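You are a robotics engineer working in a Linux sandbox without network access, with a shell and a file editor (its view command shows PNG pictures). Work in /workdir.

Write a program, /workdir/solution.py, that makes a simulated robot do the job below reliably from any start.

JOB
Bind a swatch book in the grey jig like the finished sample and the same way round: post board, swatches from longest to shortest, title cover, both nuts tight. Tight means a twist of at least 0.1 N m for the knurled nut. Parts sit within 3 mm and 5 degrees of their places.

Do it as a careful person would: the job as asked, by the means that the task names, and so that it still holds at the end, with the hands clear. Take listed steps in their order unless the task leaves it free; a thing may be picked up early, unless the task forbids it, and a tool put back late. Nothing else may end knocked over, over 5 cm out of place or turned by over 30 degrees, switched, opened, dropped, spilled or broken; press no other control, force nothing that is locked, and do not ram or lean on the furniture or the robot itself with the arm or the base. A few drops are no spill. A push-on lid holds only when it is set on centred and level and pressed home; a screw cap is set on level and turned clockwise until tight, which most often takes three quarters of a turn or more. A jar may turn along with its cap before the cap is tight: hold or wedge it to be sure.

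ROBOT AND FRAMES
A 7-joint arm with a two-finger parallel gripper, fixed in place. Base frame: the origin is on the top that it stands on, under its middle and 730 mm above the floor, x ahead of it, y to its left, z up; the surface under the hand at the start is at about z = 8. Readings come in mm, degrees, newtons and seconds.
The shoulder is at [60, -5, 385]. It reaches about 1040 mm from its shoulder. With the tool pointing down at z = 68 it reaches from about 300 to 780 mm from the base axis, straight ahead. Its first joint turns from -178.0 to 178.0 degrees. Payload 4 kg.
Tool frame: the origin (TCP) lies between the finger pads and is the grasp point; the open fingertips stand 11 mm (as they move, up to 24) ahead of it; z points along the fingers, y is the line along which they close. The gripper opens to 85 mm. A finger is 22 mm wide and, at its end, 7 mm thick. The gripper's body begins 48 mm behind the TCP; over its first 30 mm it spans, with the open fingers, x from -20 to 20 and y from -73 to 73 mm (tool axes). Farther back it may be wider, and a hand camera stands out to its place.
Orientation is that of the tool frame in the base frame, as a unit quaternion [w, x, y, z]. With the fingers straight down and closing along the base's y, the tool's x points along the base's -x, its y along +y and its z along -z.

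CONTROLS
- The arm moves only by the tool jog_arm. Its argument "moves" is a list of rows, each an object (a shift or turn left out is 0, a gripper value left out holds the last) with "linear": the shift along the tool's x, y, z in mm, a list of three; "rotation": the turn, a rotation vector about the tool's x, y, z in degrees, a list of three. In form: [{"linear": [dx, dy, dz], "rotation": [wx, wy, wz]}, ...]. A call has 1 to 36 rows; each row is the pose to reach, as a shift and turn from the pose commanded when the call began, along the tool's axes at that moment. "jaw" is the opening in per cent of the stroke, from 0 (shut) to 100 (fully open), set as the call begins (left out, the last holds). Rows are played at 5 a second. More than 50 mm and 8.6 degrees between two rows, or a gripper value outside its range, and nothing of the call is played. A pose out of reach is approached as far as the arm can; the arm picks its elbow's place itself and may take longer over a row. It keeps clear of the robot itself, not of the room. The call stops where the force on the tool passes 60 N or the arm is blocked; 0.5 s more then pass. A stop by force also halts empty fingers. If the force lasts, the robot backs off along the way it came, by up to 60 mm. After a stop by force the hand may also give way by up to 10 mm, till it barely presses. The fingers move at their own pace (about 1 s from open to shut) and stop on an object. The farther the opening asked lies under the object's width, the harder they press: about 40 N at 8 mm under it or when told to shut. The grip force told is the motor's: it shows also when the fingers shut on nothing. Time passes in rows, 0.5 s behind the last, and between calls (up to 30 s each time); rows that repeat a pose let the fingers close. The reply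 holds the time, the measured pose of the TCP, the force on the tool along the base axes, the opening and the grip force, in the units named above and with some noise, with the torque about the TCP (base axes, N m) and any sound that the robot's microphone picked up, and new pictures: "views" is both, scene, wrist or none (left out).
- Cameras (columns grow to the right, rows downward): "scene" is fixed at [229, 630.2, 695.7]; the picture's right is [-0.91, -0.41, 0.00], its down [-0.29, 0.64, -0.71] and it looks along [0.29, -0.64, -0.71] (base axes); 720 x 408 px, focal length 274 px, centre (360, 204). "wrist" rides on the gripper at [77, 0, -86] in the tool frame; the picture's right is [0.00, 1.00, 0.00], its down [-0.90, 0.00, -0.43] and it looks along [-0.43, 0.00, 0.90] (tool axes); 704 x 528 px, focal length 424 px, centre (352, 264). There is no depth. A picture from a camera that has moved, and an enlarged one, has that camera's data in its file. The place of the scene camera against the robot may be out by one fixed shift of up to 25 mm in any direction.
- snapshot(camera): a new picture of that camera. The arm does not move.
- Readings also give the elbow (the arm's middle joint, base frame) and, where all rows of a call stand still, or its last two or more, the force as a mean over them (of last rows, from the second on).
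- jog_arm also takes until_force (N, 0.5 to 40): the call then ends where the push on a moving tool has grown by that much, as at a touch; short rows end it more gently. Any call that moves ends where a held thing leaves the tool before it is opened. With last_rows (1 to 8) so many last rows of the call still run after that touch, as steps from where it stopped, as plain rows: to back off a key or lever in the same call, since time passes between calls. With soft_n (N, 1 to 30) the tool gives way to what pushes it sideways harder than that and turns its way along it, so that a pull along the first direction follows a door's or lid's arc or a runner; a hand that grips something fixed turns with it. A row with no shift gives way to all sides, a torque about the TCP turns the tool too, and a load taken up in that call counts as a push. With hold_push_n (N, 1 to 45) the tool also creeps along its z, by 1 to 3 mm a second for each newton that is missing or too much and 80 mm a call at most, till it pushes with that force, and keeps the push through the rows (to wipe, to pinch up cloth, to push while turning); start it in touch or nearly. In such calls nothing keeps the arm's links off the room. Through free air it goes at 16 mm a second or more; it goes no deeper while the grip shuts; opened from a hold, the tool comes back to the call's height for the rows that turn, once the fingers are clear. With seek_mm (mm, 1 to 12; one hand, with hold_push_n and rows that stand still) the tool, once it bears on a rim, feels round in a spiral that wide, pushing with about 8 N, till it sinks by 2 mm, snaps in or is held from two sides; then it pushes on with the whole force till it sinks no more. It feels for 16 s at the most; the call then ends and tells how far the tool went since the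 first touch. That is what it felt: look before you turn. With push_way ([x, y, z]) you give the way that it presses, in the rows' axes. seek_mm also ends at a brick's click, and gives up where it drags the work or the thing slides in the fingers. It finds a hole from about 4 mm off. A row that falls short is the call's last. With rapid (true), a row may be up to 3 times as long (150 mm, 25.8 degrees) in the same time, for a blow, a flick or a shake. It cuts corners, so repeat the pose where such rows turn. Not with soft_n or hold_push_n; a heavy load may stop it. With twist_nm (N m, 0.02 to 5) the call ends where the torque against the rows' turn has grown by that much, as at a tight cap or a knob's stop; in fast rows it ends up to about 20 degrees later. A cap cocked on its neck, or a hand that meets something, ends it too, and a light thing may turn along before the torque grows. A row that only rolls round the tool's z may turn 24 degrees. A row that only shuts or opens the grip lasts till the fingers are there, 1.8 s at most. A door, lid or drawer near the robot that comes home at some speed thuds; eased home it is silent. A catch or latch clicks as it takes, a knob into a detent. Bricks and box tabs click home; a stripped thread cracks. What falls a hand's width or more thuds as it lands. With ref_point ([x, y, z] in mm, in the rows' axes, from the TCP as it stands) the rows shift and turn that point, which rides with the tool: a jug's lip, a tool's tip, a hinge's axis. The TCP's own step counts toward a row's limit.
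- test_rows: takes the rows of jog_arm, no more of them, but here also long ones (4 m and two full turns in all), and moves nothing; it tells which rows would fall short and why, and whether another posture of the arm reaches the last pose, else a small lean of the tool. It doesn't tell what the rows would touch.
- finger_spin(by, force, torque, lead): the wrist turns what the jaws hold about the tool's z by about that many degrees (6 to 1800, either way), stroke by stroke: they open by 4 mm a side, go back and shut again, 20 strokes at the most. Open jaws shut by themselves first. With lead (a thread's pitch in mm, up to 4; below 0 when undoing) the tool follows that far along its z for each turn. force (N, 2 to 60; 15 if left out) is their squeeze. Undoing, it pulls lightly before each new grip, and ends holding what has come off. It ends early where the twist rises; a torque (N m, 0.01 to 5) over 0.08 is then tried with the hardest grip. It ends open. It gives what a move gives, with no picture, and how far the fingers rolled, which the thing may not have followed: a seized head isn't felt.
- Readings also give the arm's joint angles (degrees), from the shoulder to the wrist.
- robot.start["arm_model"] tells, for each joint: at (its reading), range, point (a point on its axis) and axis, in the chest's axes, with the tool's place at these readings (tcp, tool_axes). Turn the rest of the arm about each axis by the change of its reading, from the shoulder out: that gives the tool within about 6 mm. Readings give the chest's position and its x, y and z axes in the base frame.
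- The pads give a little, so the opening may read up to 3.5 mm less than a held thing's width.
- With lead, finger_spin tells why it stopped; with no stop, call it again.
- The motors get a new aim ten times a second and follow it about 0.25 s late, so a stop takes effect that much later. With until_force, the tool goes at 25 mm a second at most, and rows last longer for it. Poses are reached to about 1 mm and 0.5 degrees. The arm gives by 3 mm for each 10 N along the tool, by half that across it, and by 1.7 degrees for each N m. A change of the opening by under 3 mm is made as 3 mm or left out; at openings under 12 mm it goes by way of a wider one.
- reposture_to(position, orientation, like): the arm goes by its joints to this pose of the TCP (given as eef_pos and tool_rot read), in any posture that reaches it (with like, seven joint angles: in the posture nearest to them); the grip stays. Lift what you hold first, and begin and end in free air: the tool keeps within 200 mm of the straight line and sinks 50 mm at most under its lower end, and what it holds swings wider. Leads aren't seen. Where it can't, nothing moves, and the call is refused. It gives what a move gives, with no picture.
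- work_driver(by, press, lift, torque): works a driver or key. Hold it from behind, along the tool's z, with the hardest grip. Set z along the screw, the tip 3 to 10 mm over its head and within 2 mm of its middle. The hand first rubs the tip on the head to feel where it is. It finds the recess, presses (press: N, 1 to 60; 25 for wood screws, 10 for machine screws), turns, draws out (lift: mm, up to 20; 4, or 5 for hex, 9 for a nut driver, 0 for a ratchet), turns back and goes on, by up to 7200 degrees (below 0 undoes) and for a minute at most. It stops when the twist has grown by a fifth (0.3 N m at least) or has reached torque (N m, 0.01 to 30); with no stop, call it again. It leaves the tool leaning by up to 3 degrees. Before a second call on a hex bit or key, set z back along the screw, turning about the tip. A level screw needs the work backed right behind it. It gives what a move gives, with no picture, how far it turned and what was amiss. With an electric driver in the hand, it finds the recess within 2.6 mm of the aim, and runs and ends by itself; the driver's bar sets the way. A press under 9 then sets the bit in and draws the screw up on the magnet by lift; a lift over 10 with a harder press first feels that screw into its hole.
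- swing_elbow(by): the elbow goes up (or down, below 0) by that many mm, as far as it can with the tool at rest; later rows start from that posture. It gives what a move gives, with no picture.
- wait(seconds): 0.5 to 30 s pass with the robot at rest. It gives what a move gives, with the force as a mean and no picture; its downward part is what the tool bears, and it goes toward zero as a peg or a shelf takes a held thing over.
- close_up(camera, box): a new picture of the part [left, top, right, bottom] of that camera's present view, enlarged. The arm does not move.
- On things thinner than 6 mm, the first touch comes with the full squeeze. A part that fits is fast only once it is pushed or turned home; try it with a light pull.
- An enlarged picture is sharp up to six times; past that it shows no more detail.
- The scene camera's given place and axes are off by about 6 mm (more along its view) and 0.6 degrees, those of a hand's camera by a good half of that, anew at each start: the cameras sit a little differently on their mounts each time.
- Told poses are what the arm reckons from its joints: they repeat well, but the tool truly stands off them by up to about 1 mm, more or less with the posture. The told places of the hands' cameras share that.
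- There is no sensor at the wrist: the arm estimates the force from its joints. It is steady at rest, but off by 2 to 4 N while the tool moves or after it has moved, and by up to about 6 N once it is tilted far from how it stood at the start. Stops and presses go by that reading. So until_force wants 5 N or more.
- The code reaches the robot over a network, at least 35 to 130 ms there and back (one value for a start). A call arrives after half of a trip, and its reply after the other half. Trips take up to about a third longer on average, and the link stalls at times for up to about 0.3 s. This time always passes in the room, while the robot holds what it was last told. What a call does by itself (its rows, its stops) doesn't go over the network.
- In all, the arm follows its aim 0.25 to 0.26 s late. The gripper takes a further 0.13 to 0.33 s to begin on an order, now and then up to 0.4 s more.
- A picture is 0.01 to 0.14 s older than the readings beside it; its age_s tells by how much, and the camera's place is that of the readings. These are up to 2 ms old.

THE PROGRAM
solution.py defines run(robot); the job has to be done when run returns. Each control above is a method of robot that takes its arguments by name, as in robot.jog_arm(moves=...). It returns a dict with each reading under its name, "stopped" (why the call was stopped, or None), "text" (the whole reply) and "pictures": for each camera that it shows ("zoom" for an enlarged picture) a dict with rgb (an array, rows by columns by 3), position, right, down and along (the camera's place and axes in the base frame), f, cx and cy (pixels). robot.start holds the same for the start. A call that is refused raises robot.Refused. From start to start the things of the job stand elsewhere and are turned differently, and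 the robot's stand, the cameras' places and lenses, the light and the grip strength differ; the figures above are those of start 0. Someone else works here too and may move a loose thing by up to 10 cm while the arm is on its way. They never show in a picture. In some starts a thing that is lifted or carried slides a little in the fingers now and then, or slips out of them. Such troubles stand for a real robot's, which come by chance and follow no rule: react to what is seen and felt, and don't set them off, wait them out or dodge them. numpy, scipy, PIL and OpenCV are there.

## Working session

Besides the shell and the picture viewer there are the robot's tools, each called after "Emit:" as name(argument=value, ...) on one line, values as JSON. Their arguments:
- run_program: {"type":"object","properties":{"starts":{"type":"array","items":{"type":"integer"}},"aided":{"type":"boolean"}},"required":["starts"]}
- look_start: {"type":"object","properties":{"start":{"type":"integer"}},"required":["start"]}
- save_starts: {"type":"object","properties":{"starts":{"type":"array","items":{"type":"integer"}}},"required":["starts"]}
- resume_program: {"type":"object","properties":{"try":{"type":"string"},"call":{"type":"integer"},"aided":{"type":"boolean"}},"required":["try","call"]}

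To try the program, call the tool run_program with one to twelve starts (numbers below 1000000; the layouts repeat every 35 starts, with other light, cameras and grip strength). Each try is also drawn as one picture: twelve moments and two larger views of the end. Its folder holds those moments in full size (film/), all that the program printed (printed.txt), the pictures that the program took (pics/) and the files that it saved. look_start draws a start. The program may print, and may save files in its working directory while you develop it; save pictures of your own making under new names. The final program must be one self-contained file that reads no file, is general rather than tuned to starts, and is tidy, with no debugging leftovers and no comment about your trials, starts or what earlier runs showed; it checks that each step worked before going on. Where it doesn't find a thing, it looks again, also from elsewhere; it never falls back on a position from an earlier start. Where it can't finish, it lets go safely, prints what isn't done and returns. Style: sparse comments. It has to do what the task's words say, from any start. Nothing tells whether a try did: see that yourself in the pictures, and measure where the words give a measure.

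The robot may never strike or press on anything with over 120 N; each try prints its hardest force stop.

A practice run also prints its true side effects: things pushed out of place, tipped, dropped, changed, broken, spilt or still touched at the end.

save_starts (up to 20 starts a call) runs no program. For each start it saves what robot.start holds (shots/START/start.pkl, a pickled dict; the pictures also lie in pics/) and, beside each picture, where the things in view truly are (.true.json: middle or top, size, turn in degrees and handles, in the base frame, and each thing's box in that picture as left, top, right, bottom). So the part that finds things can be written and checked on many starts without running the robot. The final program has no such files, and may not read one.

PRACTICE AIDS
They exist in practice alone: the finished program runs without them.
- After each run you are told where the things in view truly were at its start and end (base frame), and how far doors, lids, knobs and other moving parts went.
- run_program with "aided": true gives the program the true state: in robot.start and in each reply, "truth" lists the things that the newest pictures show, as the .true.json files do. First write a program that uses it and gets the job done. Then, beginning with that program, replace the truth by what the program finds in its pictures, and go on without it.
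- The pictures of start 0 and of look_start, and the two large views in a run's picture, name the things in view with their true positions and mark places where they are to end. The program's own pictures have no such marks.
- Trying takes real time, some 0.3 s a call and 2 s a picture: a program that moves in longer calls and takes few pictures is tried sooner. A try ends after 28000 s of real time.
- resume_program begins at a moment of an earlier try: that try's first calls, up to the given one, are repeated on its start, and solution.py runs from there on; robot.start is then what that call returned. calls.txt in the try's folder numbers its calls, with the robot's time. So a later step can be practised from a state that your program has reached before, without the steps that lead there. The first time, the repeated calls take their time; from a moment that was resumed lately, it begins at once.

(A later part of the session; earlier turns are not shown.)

```bash
cd /workdir && cat src/d_find.py
```

```text
# ---------------------------------------------------------------- finding things

FAIR = 0.45
GOOD = 0.7


class Plan:
    """A view laid out flat in square cells at the level z, to try a pattern at every place."""

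    def __init__(self, view, centre, radius, z, cell, border, solids=()):
        self.view, self.cell, self.z = view, cell, z
        self.border = int(border / cell) + 2
        coarse = grid(*[c + np.linspace(-radius, radius, 41) for c in centre[:2]], [z])
        coarse = coarse[view.shows(coarse) & (norm(coarse - view.eye, axis=1) < 3 * (view.eye[2] - z))]
        coarse = coarse if len(coarse) else np.array([centre])
        margin = self.border * cell + radius / 20
        axes = [np.arange(low - margin, high + margin + cell, cell)
                for low, high in zip(coarse.min(0)[:2], coarse.max(0)[:2])]
        self.places = grid(*axes, [0]).reshape(len(axes[0]), len(axes[1]), 3)
        self.blur = max(0.3, 0.35 * cell * view.focal / norm(view.eye - (*centre[:2], z)) - 0.2)
        self.shown = self.lay(view.clear_of(solids), z) > 0.99

    def lay(self, image, z):
        return self.view.sample(cv2.GaussianBlur(image, (0, 0), self.blur), self.view.project(self.places + z * UP))

    def layer(self, image, z=None, unseen=0.45):
        return np.where(self.shown, self.lay(image, self.z if z is None else z), np.float32(unseen))

    def edge_layers(self):
        """Evidence of an edge for each of twelve directions of its normal."""
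        signal = self.lay(self.view.signal, self.z)
        dx, dy = (cv2.Sobel(signal, cv2.CV_32F, *order, scale=0.25) for order in ((0, 1), (1, 0)))
        xx, yy, xy = (dx * dx).sum(2), (dy * dy).sum(2), (dx * dy).sum(2)
        power = xx + yy + 1e-3
        strength = power / (power + max(9.0, 3 * self.view.noise) ** 2)
        strength *= (power / cv2.dilate(power, np.ones((3, 3)))) ** 0.15
        sound = cv2.erode(self.shown.astype(np.uint8), np.ones((3, 3))) > 0
        layers = []
        for angle in np.radians(np.arange(12) * 15.0):
            c, s = float(np.cos(angle)), float(np.sin(angle))
            share = (c * c * xx + s * s * yy + 2 * c * s * xy) / power
            layers.append(np.where(sound, strength * share ** 6, np.float32(0.4)))
        return layers

    def at(self, layer, point=(0, 0)):
        i, j = (self.border + int(round(p / self.cell)) for p in point[:2])
        rows, columns = np.array(layer.shape[:2]) - 2 * self.border
        return layer[i:i + rows, j:j + columns]

    def mean(self, layer, points):
        return sum(self.at(layer, p) for p in points) / np.float32(len(points))

    def best(self, score_at, yaws, count, least, spacing=12.0):
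        """The best places as (x, y, yaw, score)."""
        top = chosen = None
        for yaw in yaws:
            score = score_at(yaw)
            if top is None:
                top, chosen = score, np.full(score.shape, float(yaw))
            else:
                chosen[score > top] = yaw
                top = np.maximum(top, score)
        places, found = self.at(self.places)[..., :2], []
        while len(found) < count and top.max() > least:
            index = np.unravel_index(top.argmax(), top.shape)
            found.append((*places[index], chosen[index], float(top[index])))
            top[norm(places - places[index], axis=2) < spacing] = 0
        return found


def outlines(view, name, size, centre, radius, z, solids, slack=0):
    """Places where the view shows a rectangle of that size in the named thing's colour."""
    half = np.array(size) / 2
    plan = Plan(view, centre, radius, z, 2.0, norm(half), solids)
    edges = [cv2.dilate(layer, np.ones((1 + 2 * slack,) * 2)) for layer in plan.edge_layers()]
    colour = plan.layer(cv2.blur(likeness(view.colours, name), (3, 3)))
    sides = [(grid([s * half[0]], np.linspace(-0.85, 0.85, 7) * half[1], [0]), 0) for s in (1, -1)]
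    sides += [(grid(np.linspace(-0.92, 0.92, 11) * half[0], [s * half[1]], [0]), 90) for s in (1, -1)]
    inside = grid(np.linspace(-0.85, 0.85, 6) * half[0], np.linspace(-0.75, 0.75, 3) * half[1], [0])

    def score_at(yaw):
        R = turn("z", yaw).T
        score = plan.mean(colour, inside @ R) ** 2
        for points, normal in sides:
            score *= 0.1 + plan.mean(edges[int(round((yaw + normal) / 15)) % 12], points @ R)
        return score

    return plan.best(score_at, np.arange(0, 180, 3), 4, 0.012)


def share(views, name, points, solids=()):
    """How well the colour at these points suits the thing named."""
    values = [v.sample(likeness(v.colours, name), v.project(points))[v.shows(points, solids)] for v in views]
    return float(np.concatenate(values).sum() / (sum(map(len, values)) + 1))


# How far a fitted pose may stray, as firmness of its shifts and turns.
LYING = firmness((20, 20, 1.5), (0.5, 0.3, 10))
ASKEW = firmness((20, 20, 6.0), (8, 5, 10))
GRIPPED = firmness((3, 0.3, 0.8), (0.2, 1.0, 0.3))
SLID = firmness((20, 2, 6), (4, 15, 4))


class PlateFit(Fit):
    def __init__(self, name, guess, views, prior, error, solids=()):
        super().__init__(SHAPES[name], guess, views, prior, error, solids)
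        length, thickness = PLATES[name]
        self.quality = 0.0
        if min(self.count("left", "right"), self.count("head", "tail"), self.count("hole", "post")) >= 10:
            sides = [self.score(tag) if self.count(tag) > 8 else 0.45 for tag in ("head", "tail", "left", "right")]
            face = grid(np.linspace(HEAD - length + 5, HEAD - 5, 12), [-24, -21, -9, 24], [thickness])
            colour = share(views, name, apply(self.pose, face), solids)
            self.quality = np.prod(np.array(sides) + 0.05) ** 0.25 * np.sqrt((self.score("hole", "post") + 0.05) * colour)
        if self.quality > 0.3: note("plate", name, show(self.pose), round(self.quality, 2), [round(self.score(t), 2) for t in ("head", "tail", "left", "right", "hole", "post")], round(colour, 2))  #D


def refit_plate(name, guess, view, firm, loose, solids=()):
    """Fits a plate near guess, and lets it stray farther only where that fits clearly better."""
    best = PlateFit(name, guess, [view], firm, 1.5, solids)
    for error in (2.0, 5.0, 9.0):
        if best.quality < 0.8:
            fit = PlateFit(name, guess, [view], loose, error, solids)
            best = fit if fit.quality > max(best.quality + 0.06, 0.55) else best
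    return best


def find_plate(name, views, centre, radius, solids, askew=False, z=REST_TOP):
    """The best fit of a plate, sought in the first view and fitted to all, or None."""
    length, thickness = PLATES[name]
    middle = frame((length / 2 - HEAD, 0, 0))
    about = inv(middle) @ flat(0, 0, 0, 180) @ middle
    rivals = [other for other in SWATCHES if abs(PLATES[other][0] - length) == 10]
    prior = ASKEW if askew else LYING
    best = None
    for x, y, yaw, _ in outlines(views[0], name, (length, WIDTH), centre, radius, z + thickness, solids, 2 * askew):
        T = Fit(SHAPES[name], flat(x, y, z, yaw) @ middle, views, prior, 5.0 if askew else 2.5, solids).pose
        for guess in (T, T @ about):
            fit = PlateFit(name, guess, views, prior, 2.0, solids)
            if fit.quality > (best.quality if best else FAIR) and all(
                    PlateFit(other, fit.pose, views, prior, 2.0, solids).quality < fit.quality for other in rivals):
                best = fit
        if best and best.quality > GOOD:
            break
    return best


class JigFit(Fit):
    def __init__(self, guess, views, solids, error):
        super().__init__(JIG, levelled(guess, 0), views, firmness((20, 20, 0.7), (0.15, 0.1, 10)), error, solids)
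        self.quality = np.sqrt(self.score("plate") * self.score("stop")) * (self.count("stop") > 30)


def refit_jig(guess, views, solids):
    """The jig's edges lie close together, so a fit may settle a few mm off: it is begun from several places."""
    shifts = [(x, 0, 0) for x in (0, -3, 3, -6, 6, -9, 9)] + [(0, y, 0) for y in (-4, 4, -8, 8)]
    return max((JigFit(guess @ frame(shift), views, solids, 1.5) for shift in shifts), key=lambda fit: fit.quality)


def find_jig(views, centre, radius, solids):
    best, pose = 0.55, None
    for x, y, yaw, _ in outlines(views[0], "jig", (196, 79), centre, radius, JIG_TOP, solids):
        if best < GOOD:
            fit = refit_jig(JigFit(flat(x, y, 0, yaw), views, solids, 3.0).pose, views, solids)
            note("jig", show(fit.pose), round(_, 3), round(fit.score("plate"), 2), round(fit.score("stop"), 2))  #D
            if fit.quality > best and fit.count("stop") > 100:
                best, pose = fit.quality, fit.pose
    return pose


def find_sample(views, centre, radius):
    """Finds the sample by the row of coloured swatch ends behind its cover."""
    view = views[0]
    plan = Plan(view, centre, radius, SAMPLE_BASE + 20, 2.5, 125)
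    stripes = []
    for name in (*SWATCHES, COVER):
        length, thickness = PLATES[name]
        along = [-40, -15, 15, 40] if name == COVER else [HEAD - length + 3, HEAD - length + 7]
        layer = plan.layer(likeness(view.colours, name), SAMPLE_BASE + LEVEL[name] + thickness, 0.3)
        stripes.append((layer, grid(along, [-21, 0, 21], [0])))

    def score_at(yaw):
        R = turn("z", yaw).T
        return np.prod([0.15 + plan.mean(layer, points @ R) for layer, points in stripes], 0) ** (1 / len(stripes))

    for x, y, yaw, _ in plan.best(score_at, np.arange(0, 360, 6), 1, 0.55):
        fit = Fit(BOOKS[COVER], flat(x, y, SAMPLE_BASE, yaw), views, firmness((8, 8, 1), (0.2, 0.2, 6)), 4.0)
        note("sample", show(fit.pose), round(_, 2), round(fit.score(), 2))  #D
        return fit.pose
    return None


def find_ledge(views, centre, beyond):
    """Boxes for the longest raised straight edge that lies outside the points given, as of a sill."""
    rays, eyes = [], []
    for view in views:
        lines = cv2.createLineSegmentDetector().detect(np.clip(view.signal[..., 0], 0, 255).astype(np.uint8))[0]
        for ends in [] if lines is None else lines.reshape(-1, 2, 2):
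            ray = np.c_[(ends - view.centre) / view.focal, (1, 1)] @ view.pose[:3, :3].T
            if norm(ends[0] - ends[1]) > 60 and ray[:, 2].max() < -0.3 and view.sample(view.room, ends.mean(0)) > 2:
                rays.append(ray / ray[:, 2:])
                eyes.append(view.eye)
    rays, eyes = np.reshape(rays, (-1, 2, 3)), np.reshape(eyes, (-1, 1, 3))
    best, solids = 600.0, []
    for z in np.arange(12.0, 120.0, 2.0):
        ends = (eyes + rays * (z - eyes[..., 2:]) - centre)[..., :2]
        lengths = norm(ends[:, 1] - ends[:, 0], axis=1)
        for a, b in ends[lengths > 150]:
            normal = unit(b - a)[::-1] * (1, -1)
            normal *= np.sign(normal @ a)
            weights = lengths * np.clip(1 - (abs((ends - a) @ normal).max(1) / 3) ** 2, 0, 1)
            if (weights.sum() > best and normal @ a < 450 and np.ptp(eyes[weights > 0], axis=0).max() > 50
                    and ((beyond - centre)[:, :2] @ normal).max() < normal @ a):
                T = flat(*(centre[:2] + a), 0, np.degrees(np.arctan2(normal[1], normal[0])))
                best = weights.sum()
                solids = [(T, (-1, -2e3, z - 2), (500, 2e3, z + 40)), (T, (90, -2e3, 0), (500, 2e3, 900))]
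    return solids


UPRIGHT = firmness((6, 6, 0.6), 0.1)
ON_SIDE = firmness((0.6, 6, 6), (12, 0.1, 0.1))
LEANING = firmness(6, (15, 15, 0.1))


def knurling(view, T):
    """How clearly the side of a nut at T shows ridges along its axis, from 0 to 1."""
    eye = apply(inv(T), view.eye)
    arc = ring(NUT_R, 90)
    arc = arc[(int(np.degrees(np.arctan2(eye[1], eye[0])) / 4) + np.arange(-13, 14)) % 90]
    light = view.sample(view.signal[..., 0], view.project(apply(T, arc[:, None] + grid([0], [0], range(-3, 4)))))
    across, along = (abs(np.diff(light, axis=k)).mean() for k in (0, 1))
    return float(ramp(across / (along + 1), 0.7, 1.8))


class NutFit(Fit):
    def __init__(self, guess, views, prior, error, solids=()):
        super().__init__(NUT, guess, views, prior, error, solids)
        self.quality = 0.0
        facing = unit(apply(inv(self.pose), views[0].eye))[2]
        if abs(facing) > 0.55:
            face = apply(self.pose, ring(6.5, 16) + np.sign(facing) * NUT_H / 2 * UP)
            detail, surface = "hole", 0.85 + 0.15 * share(views, "brass", face, solids)
        else:
            brass = share(views, "brass", apply(self.pose, ring(7.0, 24)), solids)
            detail, surface = "post", ramp(brass, 0.0, 0.5) * (0.4 + 0.6 * knurling(views[0], self.pose))
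        if self.count(detail) >= 10 and self.count("rim") >= 16:
            self.quality = np.sqrt(self.score("rim") * self.score(detail)) * surface
        if self.quality > 0.4: note("nut", show(self.pose), round(self.quality, 2), round(self.score("rim"), 2), round(self.score(detail), 2), round(surface, 2))  #D


def refit_nut(guess, view, firm, loose, solids=()):
    best = NutFit(guess, [view], firm, 1.5, solids)
    for error in (1.5, 3.0, 5.0):
        if best.quality < 0.85:
            fit = NutFit(guess, [view], loose, error, solids)
            best = fit if fit.quality > max(best.quality + 0.06, FAIR) else best
    return best


def refit_loose_nut(guess, view, solids=()):
    if tilt_of(guess) < 70:
        return refit_nut(guess, view, UPRIGHT, LEANING, solids)
    # A fit may lock onto a ridge, and the nut may have rolled.
    fits = [NutFit(guess @ frame((0, y, 0)), [view], ON_SIDE, 1.5, solids) for y in (0, -2, 2, -4, 4, -7, 7)]
    return max(fits, key=lambda fit: fit.quality)


def find_nuts(view, centre, radius, solids, level=0.0, leaning=False):
    """Fits of the nuts that lie face up at that level."""
    plan = Plan(view, centre, radius, level + NUT_H, 1.0, 16, solids)
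    edges = [cv2.dilate(layer, np.ones((1 + 2 * leaning,) * 2)) for layer in plan.edge_layers()]
    light = plan.layer(view.colours[2], unseen=0.0)
    brass = plan.layer(cv2.dilate(likeness(view.colours, "brass"), np.ones((3, 3))), unseen=0.0)

    def round_edge(size):
        return sum(plan.at(edges[k % 12], p) for k, p in enumerate(ring(size, 24))) / 24

    def score_at(_):
        face = plan.mean(light, ring(6.5, 12))
        darker = ramp((face - plan.mean(light, ring(1.2, 4))) / (face + 0.02), 0.0, 0.3)
        tint = np.maximum(plan.mean(brass, ring(6.5, 12)), 0.7 * ramp(face, 0.85, 1.0))
        return round_edge(NUT_R) * round_edge(HOLE_R + 0.3) ** 0.5 * darker ** 0.5 * tint

    found = []
    for x, y, _, _ in plan.best(score_at, [0], 6, 0.2):
        leans = [turn("z", yaw) @ turn("y", 25) for yaw in range(0, 360, 60)] if leaning else [np.eye(3)]
        fits = [NutFit(frame((x, y, level + NUT_H), R) @ frame(-NUT_H / 2 * UP), [view],
                       LEANING if leaning else UPRIGHT, 1.5, solids) for R in leans]
        found.append(max(fits, key=lambda fit: fit.quality))
    return [fit for fit in found if fit.quality > (0.65 if leaning else 0.55)]


def find_tipped_nuts(view, centre, radius, solids, level=0.0):
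    """Fits of the nuts that lie on their side at that level."""
    plan = Plan(view, centre, radius, level + NUT_R, 1.5, 20, solids)
    brass = likeness(view.colours, "brass")
    light = view.signal[..., 0]
    ridged = ramp(cv2.blur(abs(light - cv2.GaussianBlur(light, (0, 0), 1.5)), (5, 5)), 2.0, 7.0)
    brass, ridged = plan.layer(brass, unseen=0.0), plan.layer(ridged, unseen=0.0)
    inside = np.vstack([ring(2.0, 4), ring(5.0, 10)])

    def score_at(_):
        return plan.mean(brass, inside) * plan.mean(ridged, inside) * (1 - 0.8 * plan.mean(brass, ring(17, 16)))

    found = []
    for x, y, _, _ in plan.best(score_at, [0], 5, 0.2, 16.0):
        fits = [NutFit(frame((x, y, level + NUT_R), turn("z", yaw) @ turn("y", 90)), [view], ON_SIDE, 2.5, solids)
                for yaw in range(0, 180, 15)]
        found.append(refit_loose_nut(max(fits, key=lambda fit: fit.quality).pose, view, solids))
    return [fit for fit in found if fit.quality > 0.55]
```

```bash
cd /workdir && cat src/e_arm.py src/f_bench.py
```

```text
# ---------------------------------------------------------------- the arm

STROKE = 85.2
PITCH = 1.0
WRIST = 309.5
ELBOW_UP = np.array([0.0, 25.0, 0.0, 90.0, 0.0, 60.0, 0.0])


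def down(yaw, pitch=0.0):
    """Fingers down and leaning out by pitch, with the camera on the side that yaw points to."""
    return turn("z", yaw) @ turn("y", -pitch) @ np.diag([1.0, -1.0, -1.0])


def heading(T):
    """The yaw of a tool pose, as down() takes it."""
    return np.degrees(np.arctan2(T[0, 1], -T[1, 1]))


def lean_of(T):
    """The pitch of a tool pose, as down() takes it."""
    way = turn("z", -heading(T)) @ T[:3, 2]
    return np.degrees(np.arctan2(way[0], -way[2]))


def raised(T, by):
    return frame(by * UP) @ T


def backed(T, by):
    return T @ frame(-by * UP)


def between(A, B, t):
    return nudged(A, t * offset(A, B))


class Arm:
    def __init__(self, robot):
        self.robot = robot
        self.read(robot.start)
        self.aim = self.pose
        self.shoulder = np.array(robot.start["chest position"]) + robot.start["arm_model"]["point"][1]
        self.mounts = [inv(self.pose) @ camera_frame(robot.start["pictures"]["wrist"])]
        self.camera = Camera(self.mounts[0])

    def read(self, reply):
        w, x, y, z = reply["tool_rot"]
        self.pose = frame(reply["eef_pos"], Rotation.from_quat([x, y, z, w]).as_matrix())
        self.reply = reply
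        self.opening = float(reply["width"])
        self.force = np.array(reply.get("mean force") or reply["force"], float)
        self.joints = np.array(reply["joint angles"], float)

    def bearing(self, point):
        return np.degrees(np.arctan2(point[1] - self.shoulder[1], point[0] - self.shoulder[0]))

    def roll_of(self, T):
        return wrap(heading(T) - self.bearing(T[:3, 3]))

    def strain(self, *poses):
        """Zero where the arm is at ease, and over one where it may fall short."""
        worst = 0.0
        for T in poses:
            wrist = backed(T, WRIST)[:3, 3] - self.shoulder
            outward = wrist[:2] @ unit(T[:2, 3] - self.shoulder[:2])
            worst = max(worst, (275 - outward) / 22, (norm(wrist) - 685) / 32, (abs(self.roll_of(T)) - 110) / 40)
        return worst

    def play(self, poses, **options):
        rows = [offset(self.aim, T) for T in poses]
        self.read(self.robot.jog_arm(
            moves=[{"linear": r[:3].tolist(), "rotation": np.degrees(r[3:]).tolist()} for r in rows], **options))
        if not self.reply["stopped"]:
            self.aim = poses[-1]
            return True
        # The aim stays on the rows' line, however far the arm gives.
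        line = [between(A, B, t) for A, B in zip([self.aim] + poses, poses) for t in np.linspace(0, 1, 9)]
        self.aim = min(line, key=lambda T: norm(offset(T, self.pose) * (1, 1, 1, 50, 50, 50)))
        if apart(self.aim, self.pose)[0] > 3:
            self.aim = self.pose
        return False

    def rows_to(self, goals, step, swing=7.0):
        legs = list(goals)
        # A long roll has to go the way that the last joint allows.
        roll = self.joints[6] + wrap(self.roll_of(self.aim) - self.joints[6])
        needed = self.roll_of(legs[0]) - roll
        if abs(needed) > 120:
            legs = [frame((1 - t) * self.aim[:3, 3] + t * legs[0][:3, 3], turn("z", t * needed) @ self.aim[:3, :3])
                    for t in (1 / 3, 2 / 3)] + legs
        poses = [self.aim]
        for leg in legs:
            start = poses[-1]
            shift, angle = apart(start, leg)
            count = int(max(1, np.ceil(shift / step), np.ceil(angle / swing)))
            poses += [between(start, leg, (k + 1) / count) for k in range(count)]
        return poses[1:]

    def move(self, *goals, step=40.0, swing=7.0, hold=0, opening=None, free=True, **options):
        """Goes through the goals on straight lines, and checks that it got there."""
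        poses = self.rows_to(goals, step, swing)
        poses += poses[-1:] * hold
        jaw = {} if opening is None else {"jaw": float(np.clip(100 * opening / STROKE, 0, 100))}
        while poses:
            count = next((k for k, T in enumerate(poses) if k == 36 or apart(self.aim, T)[1] > 150), len(poses))
            now, poses = poses[:count], poses[count:]
            if not self.play(now, **jaw, **({} if poses else options)):
                raise Trouble(f"the arm stopped: {self.reply['stopped']}")
            shift, angle = apart(self.aim, self.pose)
            if shift > 8 or angle > 4:
                self.aim = self.pose
                raise Trouble("the arm fell short")
        if free and (shift > 2.0 or angle > 1.2):
            self.aim = self.pose

    def feel(self, goal, force=6.0, step=2.0, **options):
        """Goes slowly towards goal; tells whether it touched something on the way."""
        poses = self.rows_to([goal], max(step, apart(self.aim, goal)[0] / 35))
        return not self.play(poses, until_force=force, **options)

    def trimmed(self, T):
        """T, shifted so as to make up for how far the hand now stands beside its aim."""
        return frame((self.aim - self.pose)[:3, 3] * (1, 1, 0)) @ T

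    def holds(self):
        return self.reply["gripper_force"] > 4 and self.opening > 2.5

    def rise(self, height):
        if self.aim[2, 3] < height - 1:
            self.move(raised(self.aim, height - self.aim[2, 3]), step=30)

    def spin(self, by, torque):
        self.read(self.robot.finger_spin(by=by, force=15, torque=torque, lead=PITCH if by > 0 else -PITCH))
        self.aim = self.pose

    def grip(self, opening):
        rows = int(abs(opening - self.opening) / 14) + 3
        self.move(self.aim, hold=rows, opening=opening, free=False)

    def look(self, *goals, **options):
        self.move(*(goals or [self.aim]), hold=3, views="wrist", **options)
        picture = self.reply["pictures"]["wrist"]
        if not self.camera.calibrated:
            self.mounts.append(inv(self.pose) @ camera_frame(picture))
            self.camera.told = nudged(self.mounts[0], np.median([offset(self.mounts[0], T) for T in self.mounts], 0))
        return View(picture, self.opening, self.camera)

    def reposture(self, T):
        x, y, z, w = Rotation.from_matrix(T[:3, :3]).as_quat().tolist()
        like = ELBOW_UP + (self.bearing(T[:3, 3]), 0, 0, 0, 0, 0, self.roll_of(T))
        self.read(self.robot.reposture_to(position=T[:3, 3].tolist(), orientation=[w, x, y, z], like=like.tolist()))
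        self.aim = T if apart(T, self.pose)[0] < 2 else self.pose


# ---------------------------------------------------------------- what stands where

TRAVEL = 135.0
WORKSPACE = np.array([520.0, 40.0, 0.0])


def first_found(finder, views):
    """Tries each of the views as the one to search in."""
    for k in range(len(views)):
        found = finder(views[k:] + views[:k])
        if found is not None:
            return found
    return None


class Bench:
    """Finds the things on the table and keeps track of them."""

    def __init__(self, robot):
        self.arm = Arm(robot)
        self.centre = WORKSPACE
        self.sample = self.jig = self.book = self.lost = None
        self.ledge = []
        self.plates = {}
        self.nuts = []
        self.bound = []
        self.screwed = {}

    def sample_solids(self):
        return [] if self.sample is None else sample_solids(self.sample)

    def screwed_solids(self):
        return [nut_solid(T) for T in self.screwed.values()]

    def book_solids(self):
        if not self.bound:
            return []
        shape = BOOKS[self.bound[-1]]
        return shape.solids(self.book) + shape.rod_solids(self.book) + self.screwed_solids()

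    def plate_solids(self, but=None):
        return [s for name, T in self.plates.items() if name != but
                for s in SHAPES[name].solids(T) + SHAPES[name].rod_solids(T)]

    def obstacles(self, near, plate=None, nut=None):
        solids = self.sample_solids() + JIG.solids(self.jig) + self.book_solids() + self.plate_solids(plate)
        solids += self.ledge + [nut_solid(T) for T in self.nuts if T is not nut]
        return [s for s in solids if clearance(near[None], [s]) < 200]

    def lookouts(self):
        x, y, _ = self.centre
        spots = [((x - 30, y, 440), 0, 25), ((x + 150, y, 300), 0, 25), ((x, y, 260), 80, 0),
                 ((x - 60, y, 230), 0, 0), ((x, y, 260), -80, 0)]
        return [frame(position, down(yaw, pitch)) for position, yaw, pitch in spots]

    def more_lookouts(self):
        x, y, _ = self.centre
        spots = [((x + 150, y + 110, 240), 20), ((x + 150, y - 110, 240), 20), ((x, y - 110, 240), 10),
                 ((x - 110, y - 110, 240), 0), ((x - 110, y + 130, 240), 0), ((x, y + 130, 240), 10)]
        poses = [frame(position, down(0, pitch)) for position, pitch in spots]
        return [T for T in poses if self.arm.strain(T) < 1]

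    def views_around(self):
        """Pictures from over the place where a thing was lost, then from all over the table."""
        self.arm.rise(TRAVEL)
        poses = self.lookouts()[:2] + self.more_lookouts()
        if self.lost is not None:
            near = [frame((*(self.lost[:2, 3] + (dx, 0)), 230), down(0, 15)) for dx in (-20, -70, 60, 130, -130, 190)]
            poses = [T for T in near if self.arm.strain(T) < 0.8][:2] + poses
        for T in poses:
            yield self.arm.look(T, opening=STROKE)

    def find_work_area(self):
        arm = self.arm
        x, y, _ = WORKSPACE
        arm.rise(250)
        arm.move(frame((x - 40, y, 330), arm.aim[:3, :3]), opening=STROKE)
        arm.reposture(frame((x - 40, y, 330), down(0)))
        places = []
        for side in (0, -150, 150):
            view = arm.look(frame((x - 50, y + side, 460), down(0, 25)))
            self.sample = find_sample([view], WORKSPACE, 560)
            fits = [find_plate(name, [view], WORKSPACE, 560, self.sample_solids()) for name in SWATCHES]
            places += [fit.pose[:3, 3] for fit in fits if fit]
            if len(places) >= 4 and np.ptp(places, axis=0)[0] > 250:
                self.centre = (np.min(places, 0) + np.max(places, 0)) / 2 * (1, 1, 0)
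                return view
        raise Trouble("the swatches are not to be seen")

    def calibrate(self, views):
        solids, sightings = self.sample_solids(), []
        for name in SWATCHES:
            best = None
            for view in views:
                fit = find_plate(name, [view], self.centre, 420, solids)
                best = fit if fit and (best is None or fit.quality > best.quality) else best
                if best and best.quality > GOOD:
                    break
            fits = [(v, find_plate(name, [v], best.pose[:3, 3], 70, solids)) for v in views if best]
            sightings += [(name, v, fit.pose) for v, fit in fits if fit and apart(fit.pose, best.pose)[0] < 25]
        self.arm.camera.correction = np.eye(4)
        agreement = calibrate(self.arm.camera, sightings, solids) if len(sightings) >= 10 else 0
        say("cal", show(self.arm.camera.correction), agreement, len(sightings))  #D
        if agreement < 0.6:
            raise Trouble("the pictures do not agree with each other")
        self.arm.camera.calibrated = True

    def survey(self):
        views = [self.find_work_area()]
        views = [self.arm.look(T) for T in self.lookouts()] + views
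        self.sample = first_found(lambda vs: find_sample(vs, self.centre, 480), views)
        self.calibrate(views)
        for extra in [None, *self.more_lookouts()]:
            views = views if extra is None else [self.arm.look(extra)] + views[:5]
            self.take_stock(views)
            if self.sample is not None and self.jig is not None:
                break
        else:
            raise Trouble("the jig or the sample is not to be seen")
        if self.jig[:3, 0] @ self.sample[:3, 0] < 0:
            self.jig = self.jig @ flat(0, 0, 0, 180)
        self.book = self.jig @ BOARD_IN_JIG
        things = np.array([T[:3, 3] for T in (self.sample, self.jig, *self.plates.values(), *self.nuts)])
        self.ledge = find_ledge(views, self.jig[:3, 3], things)
        say("ledge", [(show(T), low[2]) for T, low, _ in self.ledge[:1]])  #D
        say("jig", show(self.jig), "sample", show(self.sample), "nuts", [show(T)[:3] for T in self.nuts])  #D
        for name, T in self.plates.items(): say(name, show(T))  #D

    def take_stock(self, views):
        self.sample = first_found(lambda vs: find_sample(vs, self.centre, 480), views)
        for name in PLATES:
            fit = first_found(lambda vs: find_plate(name, vs, self.centre, 450, self.sample_solids(), name == BOARD), views)
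            if fit:
                self.plates[name] = fit.pose
        solids = self.sample_solids() + self.plate_solids()
        self.jig = first_found(lambda vs: find_jig(vs, self.centre, 220, solids), views)
        for view in views:
            self.note_nuts(find_nuts(view, self.centre, 520, solids))

    def note_nuts(self, found):
        self.nuts = found + [T for T in self.nuts if all(apart(T, other)[0] > 15 for other in found)]

    def sight_plate(self, name, view, centre, radius):
        best = None
        for askew, z in ((False, REST_TOP), (False, 0.0), (True, REST_TOP), (True, 22.0), (True, 38.0), (True, 54.0)):
            fit = find_plate(name, [view], centre, radius, self.sample_solids(), askew, z)
            if fit and (best is None or fit.quality > best.quality + 0.04):
                best = fit
            if best and best.quality > GOOD and (askew or name != BOARD):
                break
        return best

    def locate_plate(self, name):
        self.lost = self.plates.pop(name, self.lost)
        for view in self.views_around():
            fit = self.sight_plate(name, view, view.eye * (1, 1, 0), 1.1 * view.eye[2])
            if fit:
                self.plates[name] = fit.pose
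                return
        raise Trouble(f"the {name} is not to be seen")

    def sight_nuts(self, view, centre, radius):
        """Looks for loose nuts on the table and the jig, then on the book."""
        posts = [(self.book @ frame((*pin, 0)), (-4, -4, BOOK_TOP), (4, 4, POST_TOP)) for pin in PINS]
        fixed = self.sample_solids() + self.screwed_solids() + posts
        searches = [(centre, radius, fixed + self.book_solids(), level) for level in (0.0, REST_TOP)]
        searches += [(apply(self.book, (x, 0, 0)), 55, fixed, JIG_TOP + z) for x, z in ((0, BOOK_TOP), (-70, 26), (-100, 12))]
        for finder in (find_nuts, find_tipped_nuts):
            for place, reach, solids, level in searches:
                found = [T for T in finder(view, place, reach, solids, level) if norm((T[:3, 3] - centre)[:2]) < 1.5 * radius
                         and (level <= REST_TOP or clearance(T[None, :3, 3], self.book_solids()) < 13)]
                if found:
                    self.note_nuts(found)
                    return True
        return False

    def locate_nut(self):
        for view in self.views_around():
            if self.sight_nuts(view, view.eye * (1, 1, 0), 1.1 * view.eye[2]):
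                return
        raise Trouble("no loose nut is to be seen")

    def sight_posts(self, view, solids):
        """The book's frame, such that its posts' tips are where this view has them."""
        top = self.bound[-1]
        whole = Fit(BOOKS[top], self.book, [view], firmness((3, 3, 1.5), (0.3, 0.2, 2)), 1.5, solids)
        if whole.score() < 0.4:
            raise Trouble("the book is not as it was left")
        tips = frame((*PINS.mean(0), POST_TOP))
        rough = levelled(whole.pose @ tips, JIG_TOP + POST_TOP) @ inv(tips)
        posts = Fit(POSTS[top], rough, [view], firmness((3, 3, 0.05), (0.02, 0.02, 0.3)), 1.0, solids)
        say("posts", show(inv(self.book) @ rough), round(whole.score(), 2), show(inv(self.book) @ posts.pose), round(posts.score(), 2), posts.count())  #D
        return levelled(posts.pose, JIG_TOP) if posts.score() > 0.55 and apart(posts.pose, rough)[0] < 1.6 else rough
```

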